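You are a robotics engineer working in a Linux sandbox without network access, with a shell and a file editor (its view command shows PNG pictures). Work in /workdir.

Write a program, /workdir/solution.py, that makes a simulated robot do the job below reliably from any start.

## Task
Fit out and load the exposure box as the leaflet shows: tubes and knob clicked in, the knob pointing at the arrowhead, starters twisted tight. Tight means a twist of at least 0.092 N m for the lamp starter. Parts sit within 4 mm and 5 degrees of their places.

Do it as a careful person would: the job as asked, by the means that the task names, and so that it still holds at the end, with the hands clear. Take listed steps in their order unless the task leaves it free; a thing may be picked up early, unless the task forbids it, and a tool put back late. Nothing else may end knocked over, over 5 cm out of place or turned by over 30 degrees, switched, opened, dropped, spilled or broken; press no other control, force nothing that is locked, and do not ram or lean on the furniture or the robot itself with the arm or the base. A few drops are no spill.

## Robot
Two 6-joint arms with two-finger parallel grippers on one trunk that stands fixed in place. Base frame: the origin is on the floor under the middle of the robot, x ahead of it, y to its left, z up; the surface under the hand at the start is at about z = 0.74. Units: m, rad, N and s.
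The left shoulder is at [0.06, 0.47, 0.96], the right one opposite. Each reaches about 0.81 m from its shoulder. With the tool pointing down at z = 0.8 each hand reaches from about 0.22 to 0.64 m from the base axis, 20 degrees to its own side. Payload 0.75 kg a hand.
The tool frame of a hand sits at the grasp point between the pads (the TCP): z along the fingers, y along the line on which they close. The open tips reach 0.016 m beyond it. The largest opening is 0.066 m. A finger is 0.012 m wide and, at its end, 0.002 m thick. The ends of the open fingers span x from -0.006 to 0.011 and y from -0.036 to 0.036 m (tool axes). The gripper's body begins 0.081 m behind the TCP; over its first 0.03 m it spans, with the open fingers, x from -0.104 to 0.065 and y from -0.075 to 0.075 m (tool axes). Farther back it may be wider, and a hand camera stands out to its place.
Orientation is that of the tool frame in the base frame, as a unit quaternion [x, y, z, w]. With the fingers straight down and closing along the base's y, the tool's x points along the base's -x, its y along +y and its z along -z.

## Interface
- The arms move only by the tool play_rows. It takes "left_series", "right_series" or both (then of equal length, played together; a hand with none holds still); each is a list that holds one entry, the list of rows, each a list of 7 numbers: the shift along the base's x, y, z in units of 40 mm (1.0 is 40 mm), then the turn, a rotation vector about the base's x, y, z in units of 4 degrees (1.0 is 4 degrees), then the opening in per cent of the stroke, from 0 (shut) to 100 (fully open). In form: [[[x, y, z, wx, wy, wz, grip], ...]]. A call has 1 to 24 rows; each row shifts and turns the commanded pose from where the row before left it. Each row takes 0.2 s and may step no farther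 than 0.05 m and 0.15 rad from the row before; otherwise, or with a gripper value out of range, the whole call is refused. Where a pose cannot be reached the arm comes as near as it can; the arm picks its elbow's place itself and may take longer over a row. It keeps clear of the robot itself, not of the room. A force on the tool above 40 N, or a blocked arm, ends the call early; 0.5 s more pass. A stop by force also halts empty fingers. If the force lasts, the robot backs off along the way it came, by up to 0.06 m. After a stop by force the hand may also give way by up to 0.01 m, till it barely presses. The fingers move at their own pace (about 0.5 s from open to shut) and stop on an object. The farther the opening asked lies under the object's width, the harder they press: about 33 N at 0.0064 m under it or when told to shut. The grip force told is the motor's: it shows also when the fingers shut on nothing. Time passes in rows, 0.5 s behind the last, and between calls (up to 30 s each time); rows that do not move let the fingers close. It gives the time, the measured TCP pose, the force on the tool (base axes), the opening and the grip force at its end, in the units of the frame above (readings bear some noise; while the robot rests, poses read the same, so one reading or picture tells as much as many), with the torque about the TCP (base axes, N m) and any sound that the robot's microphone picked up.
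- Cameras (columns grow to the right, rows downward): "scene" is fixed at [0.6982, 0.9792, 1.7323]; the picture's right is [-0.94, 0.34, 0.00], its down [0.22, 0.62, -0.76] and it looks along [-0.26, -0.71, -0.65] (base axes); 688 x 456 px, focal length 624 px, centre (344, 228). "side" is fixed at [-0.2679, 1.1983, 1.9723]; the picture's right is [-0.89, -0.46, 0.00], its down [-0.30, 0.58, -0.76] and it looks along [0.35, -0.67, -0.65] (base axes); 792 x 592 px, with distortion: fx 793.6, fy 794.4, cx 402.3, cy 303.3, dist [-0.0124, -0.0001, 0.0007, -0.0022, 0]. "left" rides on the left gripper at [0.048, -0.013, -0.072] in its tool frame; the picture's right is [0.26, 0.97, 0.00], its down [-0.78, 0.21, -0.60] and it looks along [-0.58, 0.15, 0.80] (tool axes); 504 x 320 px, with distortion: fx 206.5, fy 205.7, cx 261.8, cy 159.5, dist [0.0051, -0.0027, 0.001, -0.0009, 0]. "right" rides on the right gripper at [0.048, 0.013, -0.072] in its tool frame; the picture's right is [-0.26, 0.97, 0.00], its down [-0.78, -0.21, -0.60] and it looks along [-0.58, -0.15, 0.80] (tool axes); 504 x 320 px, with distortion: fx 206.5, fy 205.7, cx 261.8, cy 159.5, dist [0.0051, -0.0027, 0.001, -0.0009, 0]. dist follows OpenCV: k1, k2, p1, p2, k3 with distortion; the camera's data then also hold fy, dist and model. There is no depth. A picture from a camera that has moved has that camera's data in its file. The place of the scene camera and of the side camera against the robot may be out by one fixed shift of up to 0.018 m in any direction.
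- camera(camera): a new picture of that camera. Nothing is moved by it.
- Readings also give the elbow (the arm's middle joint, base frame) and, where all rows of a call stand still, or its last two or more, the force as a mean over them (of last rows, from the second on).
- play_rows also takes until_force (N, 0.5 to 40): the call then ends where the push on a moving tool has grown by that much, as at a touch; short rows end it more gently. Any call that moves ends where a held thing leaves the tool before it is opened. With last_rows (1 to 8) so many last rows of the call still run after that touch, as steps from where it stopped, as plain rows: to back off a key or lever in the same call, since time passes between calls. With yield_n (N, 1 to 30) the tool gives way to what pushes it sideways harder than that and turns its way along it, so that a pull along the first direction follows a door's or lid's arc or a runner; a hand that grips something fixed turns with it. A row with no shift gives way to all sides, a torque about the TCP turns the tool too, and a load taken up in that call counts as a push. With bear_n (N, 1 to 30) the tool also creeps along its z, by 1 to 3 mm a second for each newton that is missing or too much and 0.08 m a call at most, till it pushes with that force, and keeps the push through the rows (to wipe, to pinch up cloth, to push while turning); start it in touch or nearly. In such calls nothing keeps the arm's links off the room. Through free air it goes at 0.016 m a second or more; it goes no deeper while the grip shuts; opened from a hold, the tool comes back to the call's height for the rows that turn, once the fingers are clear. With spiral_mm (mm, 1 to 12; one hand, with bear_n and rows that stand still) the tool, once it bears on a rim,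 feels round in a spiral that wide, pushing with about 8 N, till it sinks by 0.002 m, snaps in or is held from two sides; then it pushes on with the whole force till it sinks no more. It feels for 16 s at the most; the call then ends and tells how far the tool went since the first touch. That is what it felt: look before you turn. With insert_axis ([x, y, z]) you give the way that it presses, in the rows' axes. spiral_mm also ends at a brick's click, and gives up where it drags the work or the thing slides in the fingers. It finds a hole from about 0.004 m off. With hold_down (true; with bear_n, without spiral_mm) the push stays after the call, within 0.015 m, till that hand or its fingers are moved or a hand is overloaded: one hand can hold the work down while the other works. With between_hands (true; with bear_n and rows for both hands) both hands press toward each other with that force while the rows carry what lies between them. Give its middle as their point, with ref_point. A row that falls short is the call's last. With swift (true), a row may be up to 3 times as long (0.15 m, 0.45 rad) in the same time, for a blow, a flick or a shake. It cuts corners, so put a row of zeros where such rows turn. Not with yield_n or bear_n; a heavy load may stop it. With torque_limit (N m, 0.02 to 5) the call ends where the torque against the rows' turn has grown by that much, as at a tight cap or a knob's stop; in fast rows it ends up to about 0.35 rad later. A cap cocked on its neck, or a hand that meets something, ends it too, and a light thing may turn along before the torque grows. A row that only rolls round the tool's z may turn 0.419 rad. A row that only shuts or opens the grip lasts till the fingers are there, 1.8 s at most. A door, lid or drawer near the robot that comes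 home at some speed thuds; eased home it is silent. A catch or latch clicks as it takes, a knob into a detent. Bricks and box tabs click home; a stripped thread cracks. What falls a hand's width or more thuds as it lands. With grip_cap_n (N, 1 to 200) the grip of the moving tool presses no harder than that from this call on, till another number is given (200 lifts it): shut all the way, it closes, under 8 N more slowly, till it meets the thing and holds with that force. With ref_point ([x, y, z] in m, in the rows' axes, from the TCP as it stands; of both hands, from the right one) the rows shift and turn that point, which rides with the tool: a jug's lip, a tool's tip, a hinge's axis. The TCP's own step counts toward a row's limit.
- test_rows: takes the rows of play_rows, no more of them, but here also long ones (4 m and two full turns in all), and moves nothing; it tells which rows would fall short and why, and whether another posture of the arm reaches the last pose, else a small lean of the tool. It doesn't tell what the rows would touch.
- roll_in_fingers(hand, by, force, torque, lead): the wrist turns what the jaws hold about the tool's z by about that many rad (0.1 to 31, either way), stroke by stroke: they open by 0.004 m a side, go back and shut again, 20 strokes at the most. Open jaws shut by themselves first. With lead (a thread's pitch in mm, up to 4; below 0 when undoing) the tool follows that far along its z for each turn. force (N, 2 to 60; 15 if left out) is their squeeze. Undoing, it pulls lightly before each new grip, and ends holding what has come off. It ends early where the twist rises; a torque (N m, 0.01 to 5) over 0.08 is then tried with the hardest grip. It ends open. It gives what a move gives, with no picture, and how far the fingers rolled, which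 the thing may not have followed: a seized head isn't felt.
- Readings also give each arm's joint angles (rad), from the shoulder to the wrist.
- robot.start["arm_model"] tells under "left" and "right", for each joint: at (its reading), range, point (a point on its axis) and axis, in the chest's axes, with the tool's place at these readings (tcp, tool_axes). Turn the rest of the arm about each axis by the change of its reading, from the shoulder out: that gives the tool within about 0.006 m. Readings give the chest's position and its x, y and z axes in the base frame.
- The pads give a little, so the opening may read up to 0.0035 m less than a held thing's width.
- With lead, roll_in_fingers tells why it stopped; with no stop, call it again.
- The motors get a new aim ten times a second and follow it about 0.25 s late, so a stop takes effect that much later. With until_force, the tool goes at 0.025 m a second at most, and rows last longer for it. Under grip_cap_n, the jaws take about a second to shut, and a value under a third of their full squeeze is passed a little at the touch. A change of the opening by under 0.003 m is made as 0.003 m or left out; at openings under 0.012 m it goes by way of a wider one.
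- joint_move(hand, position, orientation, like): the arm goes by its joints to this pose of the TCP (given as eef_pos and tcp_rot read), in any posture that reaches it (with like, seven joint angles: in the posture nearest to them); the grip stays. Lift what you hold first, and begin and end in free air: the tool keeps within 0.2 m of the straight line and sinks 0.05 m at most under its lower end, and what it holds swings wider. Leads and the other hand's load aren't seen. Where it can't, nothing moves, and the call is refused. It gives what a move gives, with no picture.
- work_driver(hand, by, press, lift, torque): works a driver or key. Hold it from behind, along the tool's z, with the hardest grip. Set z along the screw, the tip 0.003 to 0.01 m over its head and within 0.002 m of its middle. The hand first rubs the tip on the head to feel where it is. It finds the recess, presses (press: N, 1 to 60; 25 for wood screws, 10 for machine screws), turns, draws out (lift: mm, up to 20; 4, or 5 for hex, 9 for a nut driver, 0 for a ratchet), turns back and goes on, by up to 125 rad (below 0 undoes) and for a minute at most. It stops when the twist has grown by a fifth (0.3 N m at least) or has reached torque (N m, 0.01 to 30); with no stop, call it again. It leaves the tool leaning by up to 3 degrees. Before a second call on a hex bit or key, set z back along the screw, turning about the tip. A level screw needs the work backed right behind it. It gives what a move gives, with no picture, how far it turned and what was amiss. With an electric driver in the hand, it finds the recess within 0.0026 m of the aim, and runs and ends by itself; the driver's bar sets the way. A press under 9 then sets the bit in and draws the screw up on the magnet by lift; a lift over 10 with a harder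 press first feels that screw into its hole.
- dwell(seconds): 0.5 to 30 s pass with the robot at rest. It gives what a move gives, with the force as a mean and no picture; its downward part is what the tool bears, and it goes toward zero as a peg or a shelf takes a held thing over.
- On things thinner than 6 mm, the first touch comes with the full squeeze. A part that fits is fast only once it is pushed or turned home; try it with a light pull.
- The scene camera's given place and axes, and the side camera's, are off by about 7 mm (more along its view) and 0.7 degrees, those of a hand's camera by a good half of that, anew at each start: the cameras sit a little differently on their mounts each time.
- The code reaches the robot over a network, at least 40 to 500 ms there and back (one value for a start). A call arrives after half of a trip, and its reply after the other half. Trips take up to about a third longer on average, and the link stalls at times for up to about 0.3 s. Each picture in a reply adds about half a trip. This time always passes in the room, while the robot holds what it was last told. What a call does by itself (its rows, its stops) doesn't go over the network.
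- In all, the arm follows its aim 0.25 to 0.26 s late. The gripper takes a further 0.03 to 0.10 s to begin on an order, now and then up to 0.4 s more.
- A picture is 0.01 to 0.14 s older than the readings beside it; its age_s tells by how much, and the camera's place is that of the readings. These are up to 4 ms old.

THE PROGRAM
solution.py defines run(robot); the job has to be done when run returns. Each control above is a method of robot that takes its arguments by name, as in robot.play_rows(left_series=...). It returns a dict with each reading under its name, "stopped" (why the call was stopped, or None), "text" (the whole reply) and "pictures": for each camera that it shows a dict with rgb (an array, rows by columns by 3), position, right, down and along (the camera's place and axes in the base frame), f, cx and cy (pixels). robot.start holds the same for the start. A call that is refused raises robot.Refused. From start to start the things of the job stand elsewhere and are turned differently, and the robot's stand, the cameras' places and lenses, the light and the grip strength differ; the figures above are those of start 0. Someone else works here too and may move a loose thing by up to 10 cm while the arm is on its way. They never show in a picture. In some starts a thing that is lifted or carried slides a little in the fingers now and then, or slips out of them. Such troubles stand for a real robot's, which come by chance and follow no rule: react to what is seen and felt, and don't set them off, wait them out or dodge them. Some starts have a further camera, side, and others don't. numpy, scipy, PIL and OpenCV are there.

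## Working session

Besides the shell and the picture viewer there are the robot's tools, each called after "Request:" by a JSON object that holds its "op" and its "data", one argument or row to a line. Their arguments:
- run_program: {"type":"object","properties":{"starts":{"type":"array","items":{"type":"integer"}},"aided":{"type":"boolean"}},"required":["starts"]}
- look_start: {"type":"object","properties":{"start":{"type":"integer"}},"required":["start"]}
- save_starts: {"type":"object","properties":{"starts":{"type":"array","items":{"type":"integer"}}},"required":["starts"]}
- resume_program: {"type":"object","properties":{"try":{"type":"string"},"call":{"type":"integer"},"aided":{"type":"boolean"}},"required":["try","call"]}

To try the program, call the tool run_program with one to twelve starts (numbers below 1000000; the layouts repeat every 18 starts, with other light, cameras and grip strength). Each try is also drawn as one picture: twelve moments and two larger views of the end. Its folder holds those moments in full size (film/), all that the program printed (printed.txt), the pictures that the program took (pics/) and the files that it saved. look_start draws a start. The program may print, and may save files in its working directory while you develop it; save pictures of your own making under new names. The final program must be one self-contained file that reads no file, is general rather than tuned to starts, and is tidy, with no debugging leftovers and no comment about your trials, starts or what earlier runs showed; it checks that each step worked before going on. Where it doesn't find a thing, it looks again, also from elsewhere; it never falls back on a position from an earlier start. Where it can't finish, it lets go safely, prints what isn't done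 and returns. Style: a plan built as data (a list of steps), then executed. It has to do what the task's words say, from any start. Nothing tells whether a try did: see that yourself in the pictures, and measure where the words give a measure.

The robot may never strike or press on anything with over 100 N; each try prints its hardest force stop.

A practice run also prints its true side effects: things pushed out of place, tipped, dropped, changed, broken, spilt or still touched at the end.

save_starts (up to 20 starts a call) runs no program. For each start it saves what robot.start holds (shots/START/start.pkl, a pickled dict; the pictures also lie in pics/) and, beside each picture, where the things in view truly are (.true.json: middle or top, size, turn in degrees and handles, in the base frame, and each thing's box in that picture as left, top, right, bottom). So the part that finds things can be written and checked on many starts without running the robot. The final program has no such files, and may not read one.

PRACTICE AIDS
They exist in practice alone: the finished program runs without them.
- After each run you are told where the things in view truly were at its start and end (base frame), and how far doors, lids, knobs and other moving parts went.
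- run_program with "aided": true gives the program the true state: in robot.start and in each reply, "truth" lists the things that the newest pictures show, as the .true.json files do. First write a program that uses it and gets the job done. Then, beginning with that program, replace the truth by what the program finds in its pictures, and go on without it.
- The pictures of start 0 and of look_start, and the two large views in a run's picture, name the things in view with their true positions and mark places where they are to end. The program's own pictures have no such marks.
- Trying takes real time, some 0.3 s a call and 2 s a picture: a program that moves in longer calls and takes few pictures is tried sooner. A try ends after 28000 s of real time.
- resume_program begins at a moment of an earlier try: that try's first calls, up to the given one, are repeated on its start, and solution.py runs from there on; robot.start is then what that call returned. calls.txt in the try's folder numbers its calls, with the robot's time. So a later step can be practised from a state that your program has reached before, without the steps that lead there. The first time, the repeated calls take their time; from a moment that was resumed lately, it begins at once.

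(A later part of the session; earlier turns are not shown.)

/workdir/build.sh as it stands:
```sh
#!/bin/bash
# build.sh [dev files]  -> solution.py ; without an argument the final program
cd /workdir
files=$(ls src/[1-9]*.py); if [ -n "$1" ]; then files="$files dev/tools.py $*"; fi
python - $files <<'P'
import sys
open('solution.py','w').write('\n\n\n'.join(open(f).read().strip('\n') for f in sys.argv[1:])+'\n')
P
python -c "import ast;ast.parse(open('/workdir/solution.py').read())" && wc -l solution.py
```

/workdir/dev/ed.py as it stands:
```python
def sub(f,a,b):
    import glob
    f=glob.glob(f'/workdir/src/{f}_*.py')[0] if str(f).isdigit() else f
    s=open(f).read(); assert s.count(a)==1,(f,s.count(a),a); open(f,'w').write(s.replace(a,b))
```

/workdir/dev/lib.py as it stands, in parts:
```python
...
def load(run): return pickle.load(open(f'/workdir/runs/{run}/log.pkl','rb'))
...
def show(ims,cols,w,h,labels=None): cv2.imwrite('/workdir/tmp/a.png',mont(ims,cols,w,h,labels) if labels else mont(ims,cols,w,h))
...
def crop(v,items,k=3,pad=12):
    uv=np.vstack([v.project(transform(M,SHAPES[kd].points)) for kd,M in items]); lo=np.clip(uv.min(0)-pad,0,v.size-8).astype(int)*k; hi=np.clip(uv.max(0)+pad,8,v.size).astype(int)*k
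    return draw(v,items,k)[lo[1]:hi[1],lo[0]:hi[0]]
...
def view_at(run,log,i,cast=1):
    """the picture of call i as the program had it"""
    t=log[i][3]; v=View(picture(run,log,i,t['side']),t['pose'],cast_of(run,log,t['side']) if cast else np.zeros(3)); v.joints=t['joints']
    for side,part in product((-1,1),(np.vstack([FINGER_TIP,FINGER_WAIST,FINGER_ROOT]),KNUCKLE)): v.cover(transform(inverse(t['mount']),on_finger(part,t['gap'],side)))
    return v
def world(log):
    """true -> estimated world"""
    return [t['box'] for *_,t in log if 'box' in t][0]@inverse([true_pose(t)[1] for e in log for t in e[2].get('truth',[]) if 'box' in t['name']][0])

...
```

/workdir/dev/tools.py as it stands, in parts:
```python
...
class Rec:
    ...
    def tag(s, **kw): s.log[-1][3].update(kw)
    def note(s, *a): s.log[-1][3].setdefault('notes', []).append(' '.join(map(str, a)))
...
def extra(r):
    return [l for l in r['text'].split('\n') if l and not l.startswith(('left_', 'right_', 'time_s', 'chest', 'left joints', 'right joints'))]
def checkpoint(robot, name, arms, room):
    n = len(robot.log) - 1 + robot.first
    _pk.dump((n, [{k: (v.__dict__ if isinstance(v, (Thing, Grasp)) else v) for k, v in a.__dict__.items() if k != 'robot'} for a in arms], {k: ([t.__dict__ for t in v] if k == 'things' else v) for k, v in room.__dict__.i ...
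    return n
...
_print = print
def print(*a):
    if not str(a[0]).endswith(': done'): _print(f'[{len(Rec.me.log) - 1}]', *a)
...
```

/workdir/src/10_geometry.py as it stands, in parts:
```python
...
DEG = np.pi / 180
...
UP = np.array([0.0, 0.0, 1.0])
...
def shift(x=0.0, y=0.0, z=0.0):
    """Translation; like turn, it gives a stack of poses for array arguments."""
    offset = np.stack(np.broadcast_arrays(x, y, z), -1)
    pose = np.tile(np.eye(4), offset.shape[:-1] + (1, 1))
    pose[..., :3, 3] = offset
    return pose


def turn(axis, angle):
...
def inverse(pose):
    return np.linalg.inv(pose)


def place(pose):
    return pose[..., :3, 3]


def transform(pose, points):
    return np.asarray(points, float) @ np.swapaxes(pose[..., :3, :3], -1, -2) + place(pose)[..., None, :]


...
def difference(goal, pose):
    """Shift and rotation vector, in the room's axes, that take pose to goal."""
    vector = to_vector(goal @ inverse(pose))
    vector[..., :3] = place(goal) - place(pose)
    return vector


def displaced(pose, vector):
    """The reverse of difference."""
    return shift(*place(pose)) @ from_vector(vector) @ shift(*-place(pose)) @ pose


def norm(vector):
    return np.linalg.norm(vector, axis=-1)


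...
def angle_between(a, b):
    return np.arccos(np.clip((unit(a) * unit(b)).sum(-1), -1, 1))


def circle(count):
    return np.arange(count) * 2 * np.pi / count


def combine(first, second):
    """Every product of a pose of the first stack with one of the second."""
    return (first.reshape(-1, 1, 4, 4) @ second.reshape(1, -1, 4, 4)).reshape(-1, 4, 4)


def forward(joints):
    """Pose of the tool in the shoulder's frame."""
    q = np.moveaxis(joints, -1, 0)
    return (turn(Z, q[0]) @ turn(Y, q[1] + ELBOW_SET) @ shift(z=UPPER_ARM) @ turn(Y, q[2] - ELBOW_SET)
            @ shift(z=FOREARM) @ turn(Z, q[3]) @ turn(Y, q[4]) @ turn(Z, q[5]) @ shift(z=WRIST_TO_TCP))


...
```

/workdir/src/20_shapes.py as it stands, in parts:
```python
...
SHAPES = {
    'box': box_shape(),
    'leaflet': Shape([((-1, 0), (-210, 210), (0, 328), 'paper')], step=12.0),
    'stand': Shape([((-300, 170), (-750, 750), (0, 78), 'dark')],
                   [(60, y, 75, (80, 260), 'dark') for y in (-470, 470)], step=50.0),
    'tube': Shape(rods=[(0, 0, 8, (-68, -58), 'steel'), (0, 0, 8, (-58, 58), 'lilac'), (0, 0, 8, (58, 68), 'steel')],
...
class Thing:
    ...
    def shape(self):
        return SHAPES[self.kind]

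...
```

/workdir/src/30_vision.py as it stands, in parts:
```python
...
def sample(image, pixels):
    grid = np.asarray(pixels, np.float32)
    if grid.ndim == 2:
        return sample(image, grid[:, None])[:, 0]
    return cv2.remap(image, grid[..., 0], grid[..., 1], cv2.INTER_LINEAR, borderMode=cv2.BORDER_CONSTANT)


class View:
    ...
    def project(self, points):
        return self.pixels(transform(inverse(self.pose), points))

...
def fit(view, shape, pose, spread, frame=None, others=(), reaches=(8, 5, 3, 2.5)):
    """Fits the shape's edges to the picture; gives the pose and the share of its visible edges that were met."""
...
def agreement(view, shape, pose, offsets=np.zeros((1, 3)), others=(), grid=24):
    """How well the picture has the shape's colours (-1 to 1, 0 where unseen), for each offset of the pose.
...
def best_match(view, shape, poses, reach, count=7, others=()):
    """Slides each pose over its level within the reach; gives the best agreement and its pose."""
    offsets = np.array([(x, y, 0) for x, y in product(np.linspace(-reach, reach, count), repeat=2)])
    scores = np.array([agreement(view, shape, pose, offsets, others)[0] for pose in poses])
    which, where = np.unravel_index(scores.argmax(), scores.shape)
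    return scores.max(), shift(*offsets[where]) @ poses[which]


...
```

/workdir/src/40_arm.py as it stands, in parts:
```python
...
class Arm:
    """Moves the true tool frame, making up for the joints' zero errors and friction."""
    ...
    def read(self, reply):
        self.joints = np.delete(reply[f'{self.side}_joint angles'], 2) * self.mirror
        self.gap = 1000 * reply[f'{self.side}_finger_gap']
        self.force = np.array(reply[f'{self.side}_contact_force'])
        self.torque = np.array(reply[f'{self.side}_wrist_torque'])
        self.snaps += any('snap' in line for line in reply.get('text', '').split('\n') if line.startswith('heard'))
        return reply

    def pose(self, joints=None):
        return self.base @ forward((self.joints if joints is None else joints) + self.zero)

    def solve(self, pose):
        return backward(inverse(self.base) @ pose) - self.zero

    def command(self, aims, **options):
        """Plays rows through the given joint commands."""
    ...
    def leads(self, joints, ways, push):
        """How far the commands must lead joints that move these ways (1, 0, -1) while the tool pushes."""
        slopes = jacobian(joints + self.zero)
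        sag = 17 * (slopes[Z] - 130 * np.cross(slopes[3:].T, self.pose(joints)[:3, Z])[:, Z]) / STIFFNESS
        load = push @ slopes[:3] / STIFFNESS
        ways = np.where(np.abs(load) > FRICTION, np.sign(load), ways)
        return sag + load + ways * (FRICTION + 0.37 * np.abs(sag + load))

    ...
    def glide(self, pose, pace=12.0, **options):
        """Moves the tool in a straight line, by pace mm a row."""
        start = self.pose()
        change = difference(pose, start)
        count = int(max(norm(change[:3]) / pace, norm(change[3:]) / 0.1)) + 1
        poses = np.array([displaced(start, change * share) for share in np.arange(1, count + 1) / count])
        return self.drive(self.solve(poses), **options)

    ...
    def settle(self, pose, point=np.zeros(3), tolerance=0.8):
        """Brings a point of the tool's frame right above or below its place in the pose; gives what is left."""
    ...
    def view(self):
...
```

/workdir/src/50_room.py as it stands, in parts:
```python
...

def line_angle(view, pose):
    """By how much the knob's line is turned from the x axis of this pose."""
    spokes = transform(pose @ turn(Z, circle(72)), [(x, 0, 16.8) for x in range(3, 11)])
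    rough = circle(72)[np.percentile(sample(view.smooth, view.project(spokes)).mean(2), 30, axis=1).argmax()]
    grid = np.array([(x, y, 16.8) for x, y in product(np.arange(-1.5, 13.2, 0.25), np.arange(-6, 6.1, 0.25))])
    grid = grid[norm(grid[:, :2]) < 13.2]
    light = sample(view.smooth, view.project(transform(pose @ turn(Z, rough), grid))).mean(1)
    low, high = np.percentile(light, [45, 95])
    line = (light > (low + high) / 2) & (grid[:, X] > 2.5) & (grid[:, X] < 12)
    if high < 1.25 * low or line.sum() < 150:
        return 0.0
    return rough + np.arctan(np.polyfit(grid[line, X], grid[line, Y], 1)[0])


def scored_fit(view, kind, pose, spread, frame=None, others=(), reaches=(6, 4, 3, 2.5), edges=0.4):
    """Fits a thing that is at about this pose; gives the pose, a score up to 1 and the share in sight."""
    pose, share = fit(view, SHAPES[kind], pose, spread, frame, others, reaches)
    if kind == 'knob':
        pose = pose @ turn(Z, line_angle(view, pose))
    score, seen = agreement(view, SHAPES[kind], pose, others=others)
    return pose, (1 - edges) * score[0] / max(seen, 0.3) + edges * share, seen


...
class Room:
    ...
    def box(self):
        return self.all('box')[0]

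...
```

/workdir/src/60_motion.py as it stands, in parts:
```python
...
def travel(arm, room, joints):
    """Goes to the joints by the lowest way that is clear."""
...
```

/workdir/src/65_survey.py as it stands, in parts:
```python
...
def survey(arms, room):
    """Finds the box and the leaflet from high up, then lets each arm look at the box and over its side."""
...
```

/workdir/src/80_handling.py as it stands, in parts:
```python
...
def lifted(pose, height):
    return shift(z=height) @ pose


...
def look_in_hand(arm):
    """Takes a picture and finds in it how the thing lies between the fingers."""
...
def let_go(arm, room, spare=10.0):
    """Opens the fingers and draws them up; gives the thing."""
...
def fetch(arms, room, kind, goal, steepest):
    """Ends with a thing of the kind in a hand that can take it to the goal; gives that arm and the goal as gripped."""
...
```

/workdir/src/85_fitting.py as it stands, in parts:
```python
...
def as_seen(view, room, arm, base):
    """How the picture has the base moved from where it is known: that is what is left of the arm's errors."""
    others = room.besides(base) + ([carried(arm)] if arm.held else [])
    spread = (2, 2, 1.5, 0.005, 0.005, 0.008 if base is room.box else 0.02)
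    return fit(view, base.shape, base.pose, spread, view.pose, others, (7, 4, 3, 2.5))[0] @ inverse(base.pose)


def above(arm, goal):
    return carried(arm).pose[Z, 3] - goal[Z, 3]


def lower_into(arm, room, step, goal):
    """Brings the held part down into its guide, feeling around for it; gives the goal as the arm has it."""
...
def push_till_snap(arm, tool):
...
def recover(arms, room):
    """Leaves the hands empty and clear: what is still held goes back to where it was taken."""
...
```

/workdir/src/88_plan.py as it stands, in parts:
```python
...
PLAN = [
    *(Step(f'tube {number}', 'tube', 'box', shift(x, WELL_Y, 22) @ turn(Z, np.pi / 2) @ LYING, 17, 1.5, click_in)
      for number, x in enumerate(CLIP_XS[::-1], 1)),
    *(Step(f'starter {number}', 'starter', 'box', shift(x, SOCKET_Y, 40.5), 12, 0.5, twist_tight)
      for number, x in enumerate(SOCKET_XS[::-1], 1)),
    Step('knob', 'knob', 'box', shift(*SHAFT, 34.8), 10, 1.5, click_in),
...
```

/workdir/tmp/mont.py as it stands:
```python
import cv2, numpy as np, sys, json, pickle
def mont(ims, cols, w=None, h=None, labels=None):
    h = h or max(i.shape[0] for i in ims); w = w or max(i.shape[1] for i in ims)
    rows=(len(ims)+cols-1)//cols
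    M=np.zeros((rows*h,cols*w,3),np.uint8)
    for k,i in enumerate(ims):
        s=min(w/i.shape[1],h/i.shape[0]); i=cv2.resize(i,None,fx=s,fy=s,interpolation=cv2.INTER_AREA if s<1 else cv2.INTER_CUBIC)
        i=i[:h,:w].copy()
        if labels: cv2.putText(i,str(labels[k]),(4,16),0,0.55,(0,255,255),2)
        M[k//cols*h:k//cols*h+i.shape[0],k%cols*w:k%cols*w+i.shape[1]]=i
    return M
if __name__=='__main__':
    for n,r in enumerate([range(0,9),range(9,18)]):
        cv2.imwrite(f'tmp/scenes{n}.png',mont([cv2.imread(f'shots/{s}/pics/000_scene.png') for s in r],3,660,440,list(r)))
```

```bash
cd /workdir; cat > tmp/t40.py <<'E'
exec(open('/workdir/dev/lib.py').read())
ims=[];lab=[]
for run in sys.argv[1:]:
    log=load(run); W=world(log) if any('box' in t for *_,t in log) else None
    for i,(n,kw,r,t) in enumerate(log):
        if n=='camera' and t.get('held') and t['held'][0]=='knob':
            v=view_at(run,log,i); P=t['pose']@inverse(t['mount'])@t['held_after']; P0=t['pose']@inverse(t['mount'])@t['held'][1]
            T=[W@M for k,M in map(true_pose,r['truth']) if k=='knob']
            if not T: continue
            y=lambda M:np.arctan2(M[1,0],M[0,0])/DEG
            print(run,i,'before %.1f after %.1f true %.1f'%(y(P0),y(P),y(T[0])),'line in tool %.0f'%y(t['held_after']),'dpos',place(P)-place(T[0]),'tilt %.1f'%(angle_between(P[:3,2],UP)/DEG))
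            if len(ims)<12 and (not lab or not lab[-1].startswith(run)): ims.append(crop(v,[('knob',P)],4,20)); lab.append(f'{run} {i}')
show(ims,4,380,330,lab)
E
python tmp/t40.py 018_start{18,20,24,29,30,34} 017_start{0,3,8}
```

```text
018_start18 346 before 0.8 after 1.4 true 1.1 line in tool -1 dpos [-0.78  0.5   1.21] tilt 0.6
018_start18 353 before 1.2 after 1.0 true 1.1 line in tool -0 dpos [-0.74  0.67  1.83] tilt 3.3
018_start18 358 before 0.9 after 1.0 true 1.1 line in tool -1 dpos [-0.49 -0.19  0.48] tilt 0.9
018_start18 367 before 0.8 after 0.7 true 1.1 line in tool -0 dpos [-0.53 -0.13  0.73] tilt 0.5
018_start18 372 before 1.0 after 1.5 true 1.1 line in tool -1 dpos [-0.25 -0.05  0.71] tilt 0.6
018_start18 380 before 1.5 after 1.2 true 1.1 line in tool -1 dpos [-0.12 -0.52  0.19] tilt 0.2
018_start18 387 before 1.1 after 1.4 true 1.1 line in tool -1 dpos [-0.58  0.15  0.4 ] tilt 0.2
018_start18 395 before 1.3 after 1.0 true 1.1 line in tool -1 dpos [-0.91  0.56  0.39] tilt 0.7
018_start18 404 before 1.1 after 1.7 true 1.1 line in tool -1 dpos [-0.73  0.1   0.13] tilt 0.9
018_start18 416 before -172.7 after -173.0 true -172.9 line in tool -1 dpos [-2.25  0.55  0.72] tilt 0.5
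018_start18 433 before 1.5 after 1.4 true 2.1 line in tool 0 dpos [-1.38  1.16  0.26] tilt 1.4
018_start18 438 before 0.8 after 0.8 true 2.1 line in tool 0 dpos [-1.04  0.49  1.99] tilt 3.1
018_start18 443 before 1.1 after 1.6 true 2.1 line in tool -0 dpos [-0.4  -0.36  1.19] tilt 1.3
018_start18 449 before 1.2 after 1.8 true 2.1 line in tool -1 dpos [-0.75 -0.62  0.41] tilt 3.1
018_start18 454 before 0.9 after 1.1 true 1.1 line in tool -1 dpos [-0.72  0.33  0.31] tilt 1.7
018_start24 489 before 0.0 after 0.5 true -0.1 line in tool -0 dpos [-0.56 -0.54  0.29] tilt 1.3
018_start24 497 before -0.2 after -0.7 true -0.1 line in tool 0 dpos [-1.33  0.21  0.54] tilt 0.8
018_start29 418 before 0.1 after -3.6 true 1.2 line in tool 4 dpos [-0.6   0.3   1.02] tilt 1.8
018_start30 376 before -0.6 after -0.2 true -0.1 line in tool 180 dpos [-0.48 -0.38  0.04] tilt 0.2
018_start30 386 before -0.0 after 0.1 true -0.1 line in tool 179 dpos [-0.22  0.06  0.14] tilt 0.3
018_start34 437 before -0.7 after -1.4 true -0.5 line in tool -179 dpos [-0.42  0.13  0.25] tilt 5.1
017_start0 344 before -0.2 after -0.8 true -1.5 line in tool 1 dpos [ 0.03 -0.29  2.7 ] tilt 2.0
017_start3 319 before 0.5 after 0.6 true 0.4 line in tool 180 dpos [ 0.34 -0.33  1.9 ] tilt 1.0
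017_start8 337 before -0.2 after -1.6 true -1.2 line in tool -179 dpos [ 1.09 -0.33  2.76] tilt 0.6
017_start8 342 before 0.2 after 0.1 true 0.8 line in tool -178 dpos [ 0.69 -0.32  2.45] tilt 0.4
017_start8 346 before -0.1 after -0.0 true -0.2 line in tool -179 dpos [ 0.84 -0.79  2.25] tilt 0.5
```

View /workdir/tmp/a.png

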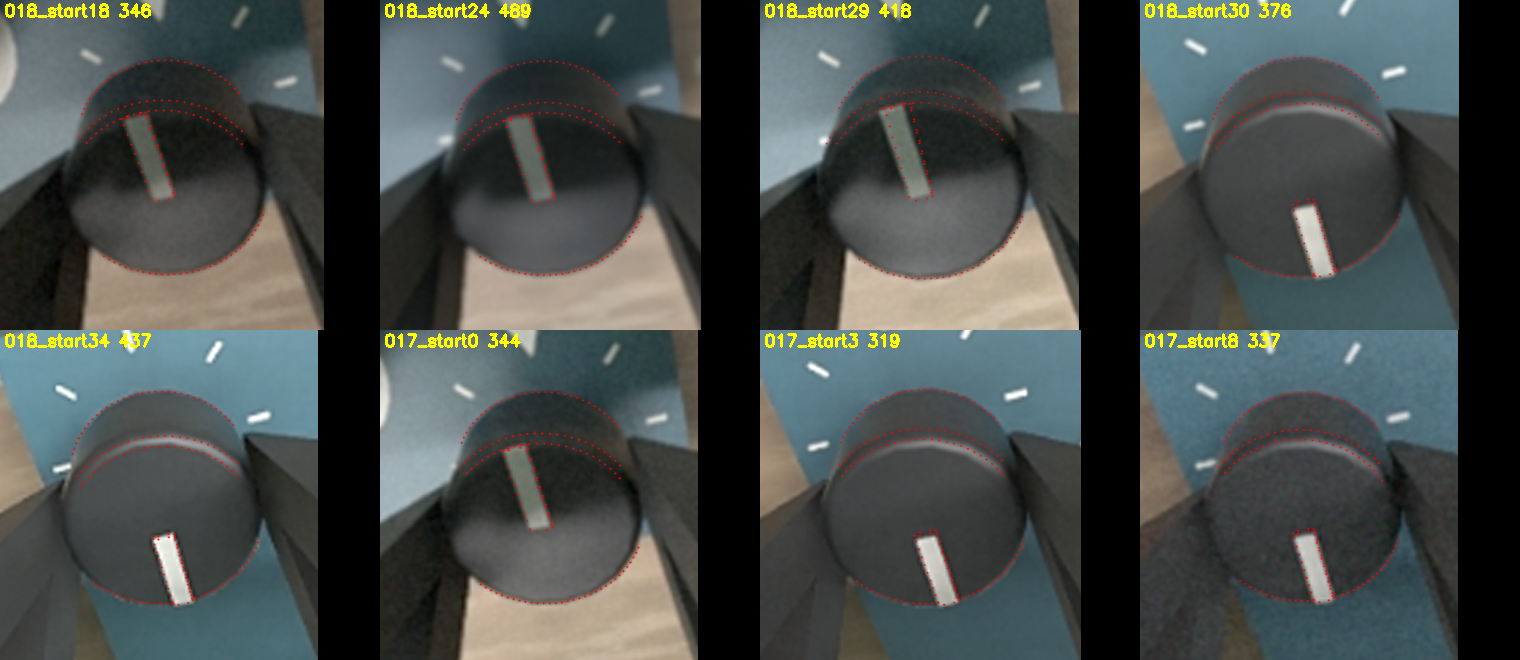

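```bash
cd /workdir; python - <<'E'
exec(open('dev/lib.py').read())
log=load('018_start18'); print(log[346][2]['truth'][:3])
E
python dev/tr.py 018_start18 340 412 | cut -c1-210
```

```text
[{'name': 'framed glass', 'centre': [0.557, 0.316, 0.749], 'size': [0.208, 0.156, 0.018], 'yaw': -170.0, 'tilt': 0, 'foot_top_z': [0.74, 0.758]}, {'name': 'pink coated screen', 'centre': [0.288, 0.374, 0.754], 'size': [0.179, 0.127, 0.028], 'yaw': 105.0, 'tilt': 0, 'foot_top_z': [0.74, 0.768]}, {'name': 'pressure pad', 'centre': [0.236, -0.295, 0.765], 'size': [0.138, 0.086, 0.05], 'yaw': -94.0, 'tilt': 0, 'foot_top_z': [0.74, 0.79]}]
340 r close_on>glide (348.9,-511.9,20.6) err(0.3,0.2,-1.3) F(0,1,3) g44.6
341 r fetch>close_on>grip (348.6,-511.3,20.1) F(2,0,3) g28.8
342 r close_on>glide (346.6,-510.3,41.8) err(-1.9,1.1,-3.3) F(-2,0,-8) g28.8 held(343.3,-510.5,21.7) true(344.8,-511.1,21.5) 1 yaw-172/-173
344 r lower_into>travel (311.1,-177.8,90.4) err(1.7,0.9,3.5)
345 r lower_into>glide (310.3,-176.6,73.0) err(0.9,2.2,2.2) F(1,2,4) g28.8 held(313.4,-176.3,53.0) true(314.4,-176.6,53.5) 1 yaw1/1
346 r lower_into>look_in_hand seen(-0.6,0.1,0.7) inhand(0.2,-0.2,-1.7)(-0.0,-0.0,-0.6) est-true(-0.8,0.5,1.2) tilt1.0
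347 r settle>glide (308.9,-178.1,68.8) err(0.3,0.7,-0.1) F(2,2,5) g28.8 held(312.2,-177.8,50.5) true(313.4,-177.6,49.5) 0 yaw1/1
348 r settle>nudge (306.6,-179.6,68.8) err(-1.9,-0.9,0.0) F(-2,-2,-2) g28.8 held(309.8,-179.5,50.5) true(310.5,-179.7,49.5) 0 yaw1/1
349 r settle>nudge (308.3,-178.1,69.3) err(-0.2,0.6,0.4) F(-3,-2,-1) g28.8 held(311.6,-177.9,50.9) true(312.5,-178.7,49.5) 0 yaw1/1
350 r lower_into>glide (309.9,-177.7,64.0) err(1.4,1.1,5.1) F(-3,-1,20) g28.8 held(313.4,-177.3,45.6) true(313.4,-177.6,45.5) 3 yaw1/1
351 r lower_into>glide (309.9,-177.7,63.6) err(-0.0,-0.0,-0.4) push9 F(2,4,19) g28.8 held(313.4,-177.3,45.2) true(314.4,-177.6,45.5) 5 yaw1/1
352 r lower_into>glide (309.8,-178.2,67.0) err(0.6,0.7,-2.2) F(-2,0,-7) g28.8 held(313.1,-178.0,48.6) true(313.5,-178.6,47.5) 5 yaw1/1
353 r lower_into>look_in_hand seen(-0.5,0.4,1.2) inhand(-0.4,0.0,-0.7)(-0.1,-3.5,0.2) est-true(-0.7,0.7,1.8) tilt5.0
354 r settle>glide (307.9,-179.2,67.5) err(-0.1,-0.7,-1.0) F(9,9,-5) g28.8 held(311.8,-178.8,50.0) true(312.5,-179.7,49.5) 2 yaw1/1
355 r lower_into>glide (309.4,-178.6,63.9) err(1.4,-0.1,5.4) F(-1,-1,16) g28.8 held(313.5,-178.1,46.5) true(313.5,-178.6,45.5) 1 yaw1/1
356 r lower_into>glide (308.8,-178.8,63.1) err(-0.6,-0.3,-0.8) push9 F(3,4,2) g28.8 held(312.8,-178.4,45.7) true(313.5,-178.6,44.5) 2 yaw1/1
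357 r lower_into>glide (308.2,-180.1,68.6) err(-0.3,-1.2,0.3) F(-1,-2,-8) g28.8 held(312.2,-179.9,51.1) true(312.5,-179.7,50.5) 2 yaw1/1
358 r lower_into>look_in_hand seen(-0.6,-0.8,0.7) inhand(-0.2,-0.0,0.1)(-0.0,-0.9,-0.1) est-true(-0.5,-0.2,0.5) tilt2.0
359 r settle>nudge (310.3,-178.6,69.5) err(1.2,1.1,0.9) F(2,4,-1) g28.8 held(314.2,-178.3,52.0) true(314.5,-178.6,51.5) 1 yaw1/1
360 r settle>nudge (307.9,-180.4,69.4) err(-1.2,-0.7,-0.1) F(-2,-1,-3) g28.8 held(311.6,-180.1,51.7) true(312.5,-180.7,50.5) 2 yaw1/1
361 r settle>nudge (310.4,-178.7,69.5) err(1.2,1.0,0.1) F(2,2,-0) g28.8 held(314.3,-178.4,51.9) true(315.5,-178.6,51.5) 1 yaw1/1
362 r settle>nudge (308.1,-180.6,69.4) err(-1.0,-0.8,-0.1) F(-1,0,-3) g28.8 held(311.8,-180.3,51.8) true(312.5,-180.7,51.5) 2 yaw1/1
363 r settle>nudge (308.6,-180.0,69.8) err(-0.6,-0.2,0.3) F(-3,-3,-1) g28.8 held(312.3,-179.7,52.2) true(313.5,-179.6,51.5) 2 yaw1/1
364 r lower_into>glide (311.7,-177.9,64.1) err(2.7,1.8,6.0) F(1,-1,18) g28.8 held(316.0,-177.6,46.5) true(316.4,-177.6,45.5) 0 yaw1/1
365 r lower_into>glide (311.7,-178.4,63.9) err(-0.0,-0.4,-0.2) push9 F(-2,-2,10) g28.8 held(316.0,-178.1,46.4) true(316.4,-177.6,45.5) 1 yaw1/1
366 r lower_into>glide (308.0,-180.0,67.7) err(-0.5,-1.0,-0.6) F(7,9,-5) g28.8 held(312.0,-179.8,50.2) true(312.5,-179.7,49.5) 2 yaw1/1
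367 r lower_into>look_in_hand seen(-0.3,-0.1,1.1) inhand(-0.0,0.0,-0.1)(0.0,-0.4,0.1) est-true(-0.5,-0.1,0.7) tilt2.0
368 r settle>nudge (307.3,-178.1,67.7) err(0.1,0.0,-0.0) F(-3,-3,-1) g28.8 held(311.3,-177.7,50.2) true(311.4,-177.7,49.5) 2 yaw2/1
369 r lower_into>glide (309.2,-176.9,64.0) err(2.2,1.1,5.6) F(-2,-2,14) g28.8 held(313.5,-176.5,46.5) true(314.4,-176.6,45.5) 1 yaw1/1
370 r lower_into>glide (309.2,-176.9,64.0) err(-0.0,0.0,0.0) push9 F(1,5,12) g28.8 held(313.5,-176.5,46.5) true(314.4,-176.6,45.5) 1 yaw1/1
371 r lower_into>glide (309.2,-179.0,67.8) err(0.9,-0.1,-0.5) F(-1,-1,-7) g28.8 held(313.4,-178.7,50.3) true(313.5,-178.6,49.5) 1 yaw1/1
372 r lower_into>look_in_hand seen(-0.4,-0.4,0.6) inhand(-0.2,-0.0,0.1)(-0.0,-0.7,-0.5) est-true(-0.2,-0.0,0.7) tilt1.0
373 r settle>nudge (309.0,-181.0,67.8) err(0.6,-0.2,0.0) F(2,2,-2) g28.8 held(312.9,-180.9,50.2) true(313.5,-180.6,50.5) 1 yaw1/1
374 r settle>nudge (309.2,-181.2,67.8) err(0.8,-0.4,0.1) F(1,1,-2) g28.8 held(313.1,-181.0,50.2) true(313.5,-180.6,50.5) 1 yaw1/1
375 r settle>nudge (307.8,-180.2,67.7) err(-0.6,0.6,-0.0) F(0,1,-2) g28.8 held(311.6,-180.0,50.1) true(312.5,-179.7,50.5) 1 yaw1/1
376 r settle>nudge (309.0,-181.0,67.8) err(0.6,-0.2,0.0) F(-0,-1,-3) g28.8 held(312.9,-180.9,50.2) true(313.5,-180.6,50.5) 1 yaw1/1
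377 r lower_into>glide (308.7,-179.4,62.9) err(0.6,1.6,5.0) F(-1,-1,16) g28.8 held(312.9,-179.0,45.3) true(313.5,-178.6,45.5) 0 yaw1/1
378 r lower_into>glide (308.4,-178.7,62.9) err(-0.3,0.7,0.0) push9 F(2,2,6) g28.8 held(312.6,-178.2,45.3) true(313.5,-178.6,44.5) 1 yaw1/1
379 r lower_into>glide (308.2,-179.5,68.3) err(-0.1,-0.6,-0.0) F(-1,-2,-8) g28.8 held(312.4,-179.2,50.7) true(312.5,-178.7,50.5) 1 yaw1/1
380 r lower_into>look_in_hand seen(-0.4,-0.4,0.9) inhand(-0.0,-0.0,0.1)(0.1,0.2,0.3) est-true(-0.1,-0.5,0.2) tilt1.0
381 r settle>nudge (308.9,-177.3,68.4) err(-0.0,0.7,0.0) F(-3,-3,-3) g28.8 held(313.1,-176.8,50.8) true(313.4,-176.6,50.5) 1 yaw1/1
382 r settle>nudge (308.7,-178.9,68.8) err(-0.2,-0.9,0.4) F(-2,-2,-2) g28.8 held(312.9,-178.5,51.1) true(313.5,-178.6,50.5) 1 yaw2/1
383 r settle>nudge (309.0,-177.3,68.8) err(0.0,0.6,0.0) F(-1,-0,-0) g28.8 held(313.2,-176.9,51.2) true(313.4,-176.6,50.5) 1 yaw1/1
384 r lower_into>glide (311.5,-175.9,64.2) err(2.3,2.0,5.9) F(-7,-9,11) g28.8 held(315.8,-175.3,46.6) true(316.4,-175.6,46.5) 1 yaw1/1
385 r lower_into>glide (311.5,-175.9,64.2) err(-0.0,-0.0,0.0) push9 F(4,7,11) g28.8 held(315.8,-175.3,46.6) true(316.4,-175.6,46.5) 1 yaw1/1
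386 r lower_into>glide (307.8,-179.7,66.4) err(-0.6,-0.8,-2.0) F(1,0,-8) g28.8 held(311.8,-179.5,48.8) true(312.5,-179.7,48.5) 1 yaw1/1
387 r lower_into>look_in_hand seen(-0.2,-0.5,0.8) inhand(0.1,-0.0,-0.1)(0.1,0.2,-0.3) est-true(-0.6,0.2,0.4) tilt1.0
388 r settle>nudge (306.7,-179.0,66.4) err(0.4,0.7,0.0) F(2,2,-3) g28.8 held(310.7,-178.7,48.8) true(311.5,-178.7,48.5) 1 yaw1/1
389 r settle>nudge (305.4,-180.0,66.6) err(-0.9,-0.4,0.3) F(0,-0,-3) g28.8 held(309.2,-179.8,49.0) true(309.5,-179.7,48.5) 2 yaw1/1
390 r settle>nudge (307.6,-178.9,66.8) err(1.3,0.8,0.1) F(4,6,-2) g28.8 held(311.7,-178.6,49.3) true(312.5,-178.7,48.5) 1 yaw1/1
391 r settle>nudge (306.0,-180.0,66.7) err(-0.2,-0.3,-0.0) F(2,3,-4) g28.8 held(310.0,-179.8,49.1) true(310.5,-179.7,48.5) 2 yaw1/1
392 r lower_into>glide (306.8,-178.8,61.3) err(0.8,1.0,3.2) F(3,1,4) g28.8 held(311.0,-178.5,43.8) true(311.5,-178.7,43.5) 1 yaw1/1
393 r lower_into>glide (306.5,-179.1,60.9) err(-0.3,-0.3,-0.4) push9 F(4,3,5) g28.8 held(310.7,-178.8,43.4) true(311.5,-178.7,43.5) 1 yaw1/1
394 r lower_into>glide (306.7,-178.5,69.6) err(-1.7,0.5,1.3) F(-2,-0,-8) g28.8 held(310.7,-178.2,52.1) true(311.5,-178.7,51.5) 1 yaw1/1
395 r lower_into>look_in_hand seen(-0.8,-0.1,0.9) inhand(-0.2,-0.1,0.2)(0.1,-0.5,0.3) est-true(-0.9,0.6,0.4) tilt1.0
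396 r settle>glide (310.3,-179.8,69.2) err(0.7,0.4,0.8) F(5,7,-0) g28.8 held(314.4,-179.5,51.5) true(315.5,-179.6,50.5) 0 yaw1/1
397 r settle>nudge (309.0,-181.1,69.1) err(-0.6,-0.8,-0.1) F(-1,-1,-4) g28.8 held(313.0,-180.8,51.4) true(313.5,-180.6,50.5) 1 yaw1/1
398 r settle>nudge (310.3,-179.0,69.3) err(0.7,1.3,0.1) F(4,3,-1) g28.8 held(314.5,-178.6,51.6) true(315.5,-178.6,51.5) 0 yaw2/1
399 r settle>nudge (309.8,-179.3,69.2) err(0.3,0.9,0.0) F(2,2,-2) g28.8 held(313.9,-179.0,51.5) true(314.5,-179.6,51.5) 0 yaw1/1
400 r settle>nudge (309.7,-180.5,69.2) err(0.2,-0.3,0.0) F(1,0,-0) g28.8 held(313.8,-180.3,51.5) true(314.5,-180.6,51.5) 1 yaw1/1
401 r lower_into>glide (310.2,-178.7,64.2) err(0.6,1.6,5.8) F(-1,0,18) g28.8 held(314.4,-178.2,46.5) true(314.5,-179.6,45.5) 0 yaw1/1
402 r lower_into>glide (310.1,-179.5,63.7) err(-0.0,-0.8,-0.4) push9 F(1,3,13) g28.8 held(314.3,-179.0,46.1) true(314.5,-179.6,45.5) 1 yaw1/1
403 r lower_into>glide (307.8,-180.8,68.3) err(-0.6,-1.9,-0.2) F(-0,-1,-8) g28.8 held(311.9,-180.6,50.6) true(312.5,-180.7,50.5) 1 yaw1/1
404 r lower_into>look_in_hand seen(-0.6,-0.6,0.8) inhand(-0.1,-0.0,0.0)(0.1,-0.8,-0.5) est-true(-0.7,0.1,0.1) tilt1.0
405 r settle>glide (308.9,-175.9,68.4) err(1.9,1.1,0.2) F(1,-0,2) g28.8 held(313.2,-175.5,50.8) true(313.4,-175.6,50.5) 0 yaw1/1
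406 r settle>nudge (306.6,-176.2,68.9) err(-0.4,0.8,0.7) F(3,3,-2) g28.8 held(310.7,-175.8,51.3) true(311.4,-175.7,50.5) 0 yaw1/1
407 r settle>nudge (306.5,-177.8,68.5) err(-0.4,-0.8,-0.4) F(1,2,-3) g28.8 held(310.7,-177.6,50.9) true(311.4,-177.7,50.5) 0 yaw1/1
408 r settle>nudge (306.6,-177.9,68.5) err(-0.3,-0.8,-0.0) F(-0,0,-2) g28.8 held(310.8,-177.7,50.9) true(311.4,-177.7,50.5) 1 yaw1/1
409 r settle>nudge (306.1,-176.6,68.9) err(-0.9,0.5,0.3) F(-3,-2,0) g28.8 held(310.1,-176.2,51.2) true(310.4,-176.7,50.5) 1 yaw1/1
410 r settle>nudge (307.2,-177.3,69.0) err(0.2,-0.2,0.0) F(-3,-4,-2) g28.8 held(311.3,-177.0,51.3) true(312.4,-177.7,50.5) 0 yaw1/1
411 r lower_into>glide (309.4,-175.6,64.0) err(2.4,1.5,5.7) F(-1,-1,19) g28.8 held(313.7,-175.2,46.4) true(314.4,-175.6,45.5) 0 yaw1/1
412 r lower_into>glide (309.4,-175.6,64.0) err(-0.0,0.0,0.0) push9 F(-2,-0,14) g28.8 held(313.7,-175.2,46.4) true(314.4,-175.6,45.5) 0 yaw1/1 SETBACK the knob did not go into its place
```

```bash
cd /workdir; python - <<'E'
exec(open('dev/ed.py').read())
s=open('src/50_room.py').read()
a=s.index('def line_angle'); b=s.index('def scored_fit')
s=s[:a]+'''def line_angle(view, pose):
    """By how much the knob's line, which is lighter than both its flanks, is turned from the x axis of this pose."""
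    strip = [(x, y, 16.8) for x, y in product(np.linspace(2.5, 12, 8), np.linspace(-2.8, 2.8, 8))]
    light, offsets, angle = np.log(view.smooth.mean(2) + 0.05), np.linspace(-1.8, 1.8, 19), 0.0
    for angles in circle(60), np.linspace(-8, 8, 49) * DEG:
        poses = combine(pose @ turn(Z, angle + angles), shift(y=offsets))
        bands = sample(light, view.project(transform(poses, strip))).reshape(len(angles), -1, 8, 4, 2).mean(-1)
        ridge = (bands[..., 1:3].mean(-1) - bands[..., ::3].max(-1)).mean(-1) * np.exp(-(offsets / 4) ** 2)
        angle += angles[ridge.max(1).argmax()]
    return angle


'''+s[b:]
open('src/50_room.py','w').write(s)
E
cat > tmp/t41.py <<'E'
exec(open('/workdir/dev/lib.py').read())
rows=[]
for run in sys.argv[1:]:
    log=load(run); W=world(log); o=[]
    for i,(n,kw,r,t) in enumerate(log):
        if n!='camera': continue
        T=[W@M for k,M in map(true_pose,r['truth']) if k=='knob']
        held=t.get('held') and t['held'][0]=='knob'
        if not T or t['step']=='survey' and i<30 or t['step'] not in('survey','knob'): continue
        v=view_at(run,log,i); d=norm(place(T[0])-place(v.pose))
        if t['step']=='survey':
            a=[e[3] for e in log if e[0]=='camera' and e[3]['side']==t['side'] and e[3]['step']!='survey']
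            if not a: continue
            v.pose=a[0]['base']@forward(t['joints']+a[0]['zero'])@a[0]['mount']
        if d>400 or agreement(v,SHAPES['knob'],T[0])[1]<.9: continue
        P=t['pose']@inverse(t['mount'])@t['held_after'] if held else fit(v,SHAPES['knob'],best_match(v,SHAPES['knob'],[T[0]],8,9)[1],(8,8,.2,.01,.01,.15))[0]
        if norm(place(P)-place(T[0]))>5: continue
        P=P@turn(Z,1.0); P=P@turn(Z,line_angle(v,P)); e=difference(P,T[0])[5]/DEG
        o.append(f'{d:.0f}{"h" if held else ""}:{e:.1f}')
    print(run,*o)
E
python tmp/t41.py 018_start{18,20,24,29,30,34} 017_start{0,3,8}
```

```text
018_start18 349:-0.9 349:0.5 307:-0.4 274:-0.2 292:1.0 376:0.5 152:-1.5 152:-1.9 104h:-2.0 165:-0.5
018_start20
018_start24 309:1.8 325:0.2 357:1.3 149:-0.3 145:0.3
018_start29 330:-1.9 321:0.8 135:-0.1 141:-1.0
018_start30 335:-0.6 332:2.3 390:-0.2 141:0.6 144:-0.2
018_start34 333:-1.1 150:-0.6 148:-0.2
017_start0 152:0.2 152:0.1
017_start3 283:0.1 348:0.8 338:-0.6 361:0.3 146:0.4 102h:0.5 147:0.3
017_start8 287:0.0 366:0.3 327:-0.4 373:-0.2 152:1.0 157:0.3
```

```bash
cd /workdir; sed -i 's/\[1\]<.9: continue/[1]<.9 and not held: continue/; s/if d>400 or/if d>200 or/' tmp/t41.py; python tmp/t41.py 018_start{18,24,29,30,34} 017_start{0,3,8}
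```

```text
018_start18 152:-1.5 103h:-0.7 103h:-1.1 102h:-1.1 102h:-1.1 103h:0.7 102h:-0.6 102h:-0.7 102h:0.6 102h:0.9 104h:-1.1 152:-1.9 103h:-1.7 104h:-2.0 104h:-0.5 103h:-0.3 104h:1.0 165:-0.5
018_start24 149:-0.3 101h:-0.1 101h:-2.3 145:0.3
018_start29 135:-0.1 95h:-1.5 141:-1.0
018_start30 141:0.6 99h:-0.7 99h:-0.2 144:-0.2
018_start34 150:-0.6 105h:-1.0 148:-0.2
017_start0 152:0.2 106h:-0.7 152:0.1
017_start3 146:0.4 102h:0.5 147:0.3
017_start8 152:1.0 109h:-0.5 109h:-1.1 109h:-0.2 157:0.3
```

```bash
cd /workdir; python - <<'E'
s=open('src/50_room.py').read()
a=s.index('def line_angle'); b=s.index('def scored_fit')
s=s[:a]+'''def line_angle(view, pose):
    """By how much the knob's line, which is lighter than both its flanks, is turned from the x axis of this pose."""
    along, across = np.linspace(2.5, 12, 20), np.arange(-50, 51) / 10
    strip = np.stack(np.meshgrid(along, across, 16.8, indexing='ij'), -1).reshape(-1, 3)
    light, angle = np.log(view.smooth.mean(2) + 0.05), 0.0
    for angles in circle(60), np.zeros(1), np.zeros(1):
        profiles = sample(light, view.project(transform(pose @ turn(Z, angle + angles), strip)))
        profiles = profiles.reshape(len(angles), len(along), -1)
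        slopes = profiles[..., 12:] - profiles[..., :-12]
        rising, falling = slopes[..., :-32], -slopes[..., 32:]
        best = np.minimum(rising, falling).mean(1).max(1).argmax()
        middles = across[22:-22][(rising + falling)[best].argmax(1)]
        line = theilslopes(middles, along)[1::-1]
        good = np.abs(middles - np.polyval(line[::-1], along)).argsort()[:16]
        angle += angles[best] + np.arctan(np.polyfit(along[good], middles[good], 1)[0])
    return angle


'''+s[b:]
s=s.replace('''        line = theilslopes(middles, along)[1::-1]
        good = np.abs(middles - np.polyval(line[::-1], along)).argsort()[:16]
''','''        good = np.abs(middles - np.polyval(np.polyfit(along, middles, 1), along)).argsort()[:17]
''')
open('src/50_room.py','w').write(s)
E
sed -i 's/if d>200 or/if d>400 or/' tmp/t41.py; python tmp/t41.py 018_start{18,24,29,30,34} 017_start{0,3,8}
```

```text
018_start18 349:-1.7 349:-7.5 307:-3.7 274:1.7 292:-0.1 376:0.2 152:-1.0 103h:0.4 103h:0.1 102h:0.2 102h:0.0 103h:0.2 102h:0.0 102h:0.5 102h:0.4 102h:0.7 104h:-0.4 152:-1.0 103h:-0.1 104h:-1.0 104h:-0.5 103h:-0.8 104h:-0.3 165:-0.1
018_start24 309:1.5 325:0.2 357:4.4 149:0.5 101h:0.8 101h:-0.7 145:0.4
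018_start29 330:-3.1 321:1.5 135:-0.3 95h:-0.6 141:-0.3
018_start30 335:-0.7 332:4.3 390:-3.4 141:0.8 99h:0.2 99h:0.4 144:0.2
018_start34 333:-1.7 150:-1.0 105h:-0.8 148:0.3
017_start0 152:0.4 106h:0.8 152:0.3
017_start3 283:1.6 348:-3.7 338:-2.3 361:3.3 146:0.6 102h:-0.0 147:0.4
017_start8 287:-0.0 366:-1.5 327:-2.7 373:1.3 152:-0.1 109h:-0.1 109h:-0.5 109h:0.9 157:-0.5
```

```bash
cd /workdir; cat > dev/e20.py <<'E'
def spiral(arm, width, force):
    t0 = Rec.me.time
    r = arm.command([arm.aim], bear_n=force, spiral_mm=width, insert_axis=[0, 0, -1])
    arm.aim = arm.joints + arm.leads(arm.joints, np.zeros(6), -force * UP)
    Rec.me.note('spiral', width, force, f'{Rec.me.time - t0:.1f}s', extra(r))
    return r
def trials(arms, room, step, offsets):
    Rec.me.step = step.name
    goal = room.box.pose @ step.pose
    arm, goal = fetch(arms, room, step.kind, goal, step.steepest)
    lowest = shift(z=arm.held.shape.corners[0, Z])
    travel(arm, room, arm.solve(lifted(goal @ inverse(arm.held.pose), step.entry + 22)))
    out = []
    for k, (r, w, f) in enumerate(offsets):
        arm.glide(lifted(goal @ inverse(arm.held.pose), step.entry + 6))
        aim = as_seen(look_in_hand(arm), room, arm, room.box) @ goal
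        tool = shift(r * np.cos(2.4 * k), r * np.sin(2.4 * k)) @ aim @ inverse(arm.held.pose)
        arm.settle(lifted(tool, step.entry + 4), place(arm.held.pose @ lowest), 1.2)
        arm.glide(lifted(tool, step.entry - 1), 4, touching=True)
        a = above(arm, aim)
        spiral(arm, w, f)
        out.append(f'r{r} w{w}: {a:.1f}->{above(arm, aim):.1f}')
        if arm.snaps: break
        arm.glide(lifted(arm.pose(), 8))
    _print(step.name, arm.side, out, 'snaps', arm.snaps)
    return arm, goal
def main(robot):
    arms, room = [Arm(robot, 'left'), Arm(robot, 'right')], Room()
    survey(arms, room); Rec.me.tag(box=room.box.pose); checkpoint(Rec.me, 'a', arms, room)
    O = [(0, 4, 8), (1.5, 4, 8), (2.5, 4, 8), (1.5, 6, 8), (2.5, 6, 8), (1.5, 3, 5), (2.5, 6, 5), (0, 4, 10)]
    arm, goal = trials(arms, room, PLAN[3], O)
    recover(arms, room)
    arm, goal = trials(arms, room, PLAN[6], O)
    aim = lower_into(arm, room, PLAN[6], goal)
    Rec.me.note('snap', push_till_snap(arm, aim @ inverse(arm.held.pose)))
    arm.glide(arm.pose(), touching=True)
    for a in (8, -8, -8, 8):
        arm.glide(displaced(arm.pose(), [0, 0, 0, 0, 0, a * DEG]), touching=True); arm.view(); Rec.me.note('twist', a, arm.torque.round(2).tolist())
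    let_go(arm, room, 7)
E
./build.sh dev/e20.py
```

```text
1755 solution.py
```

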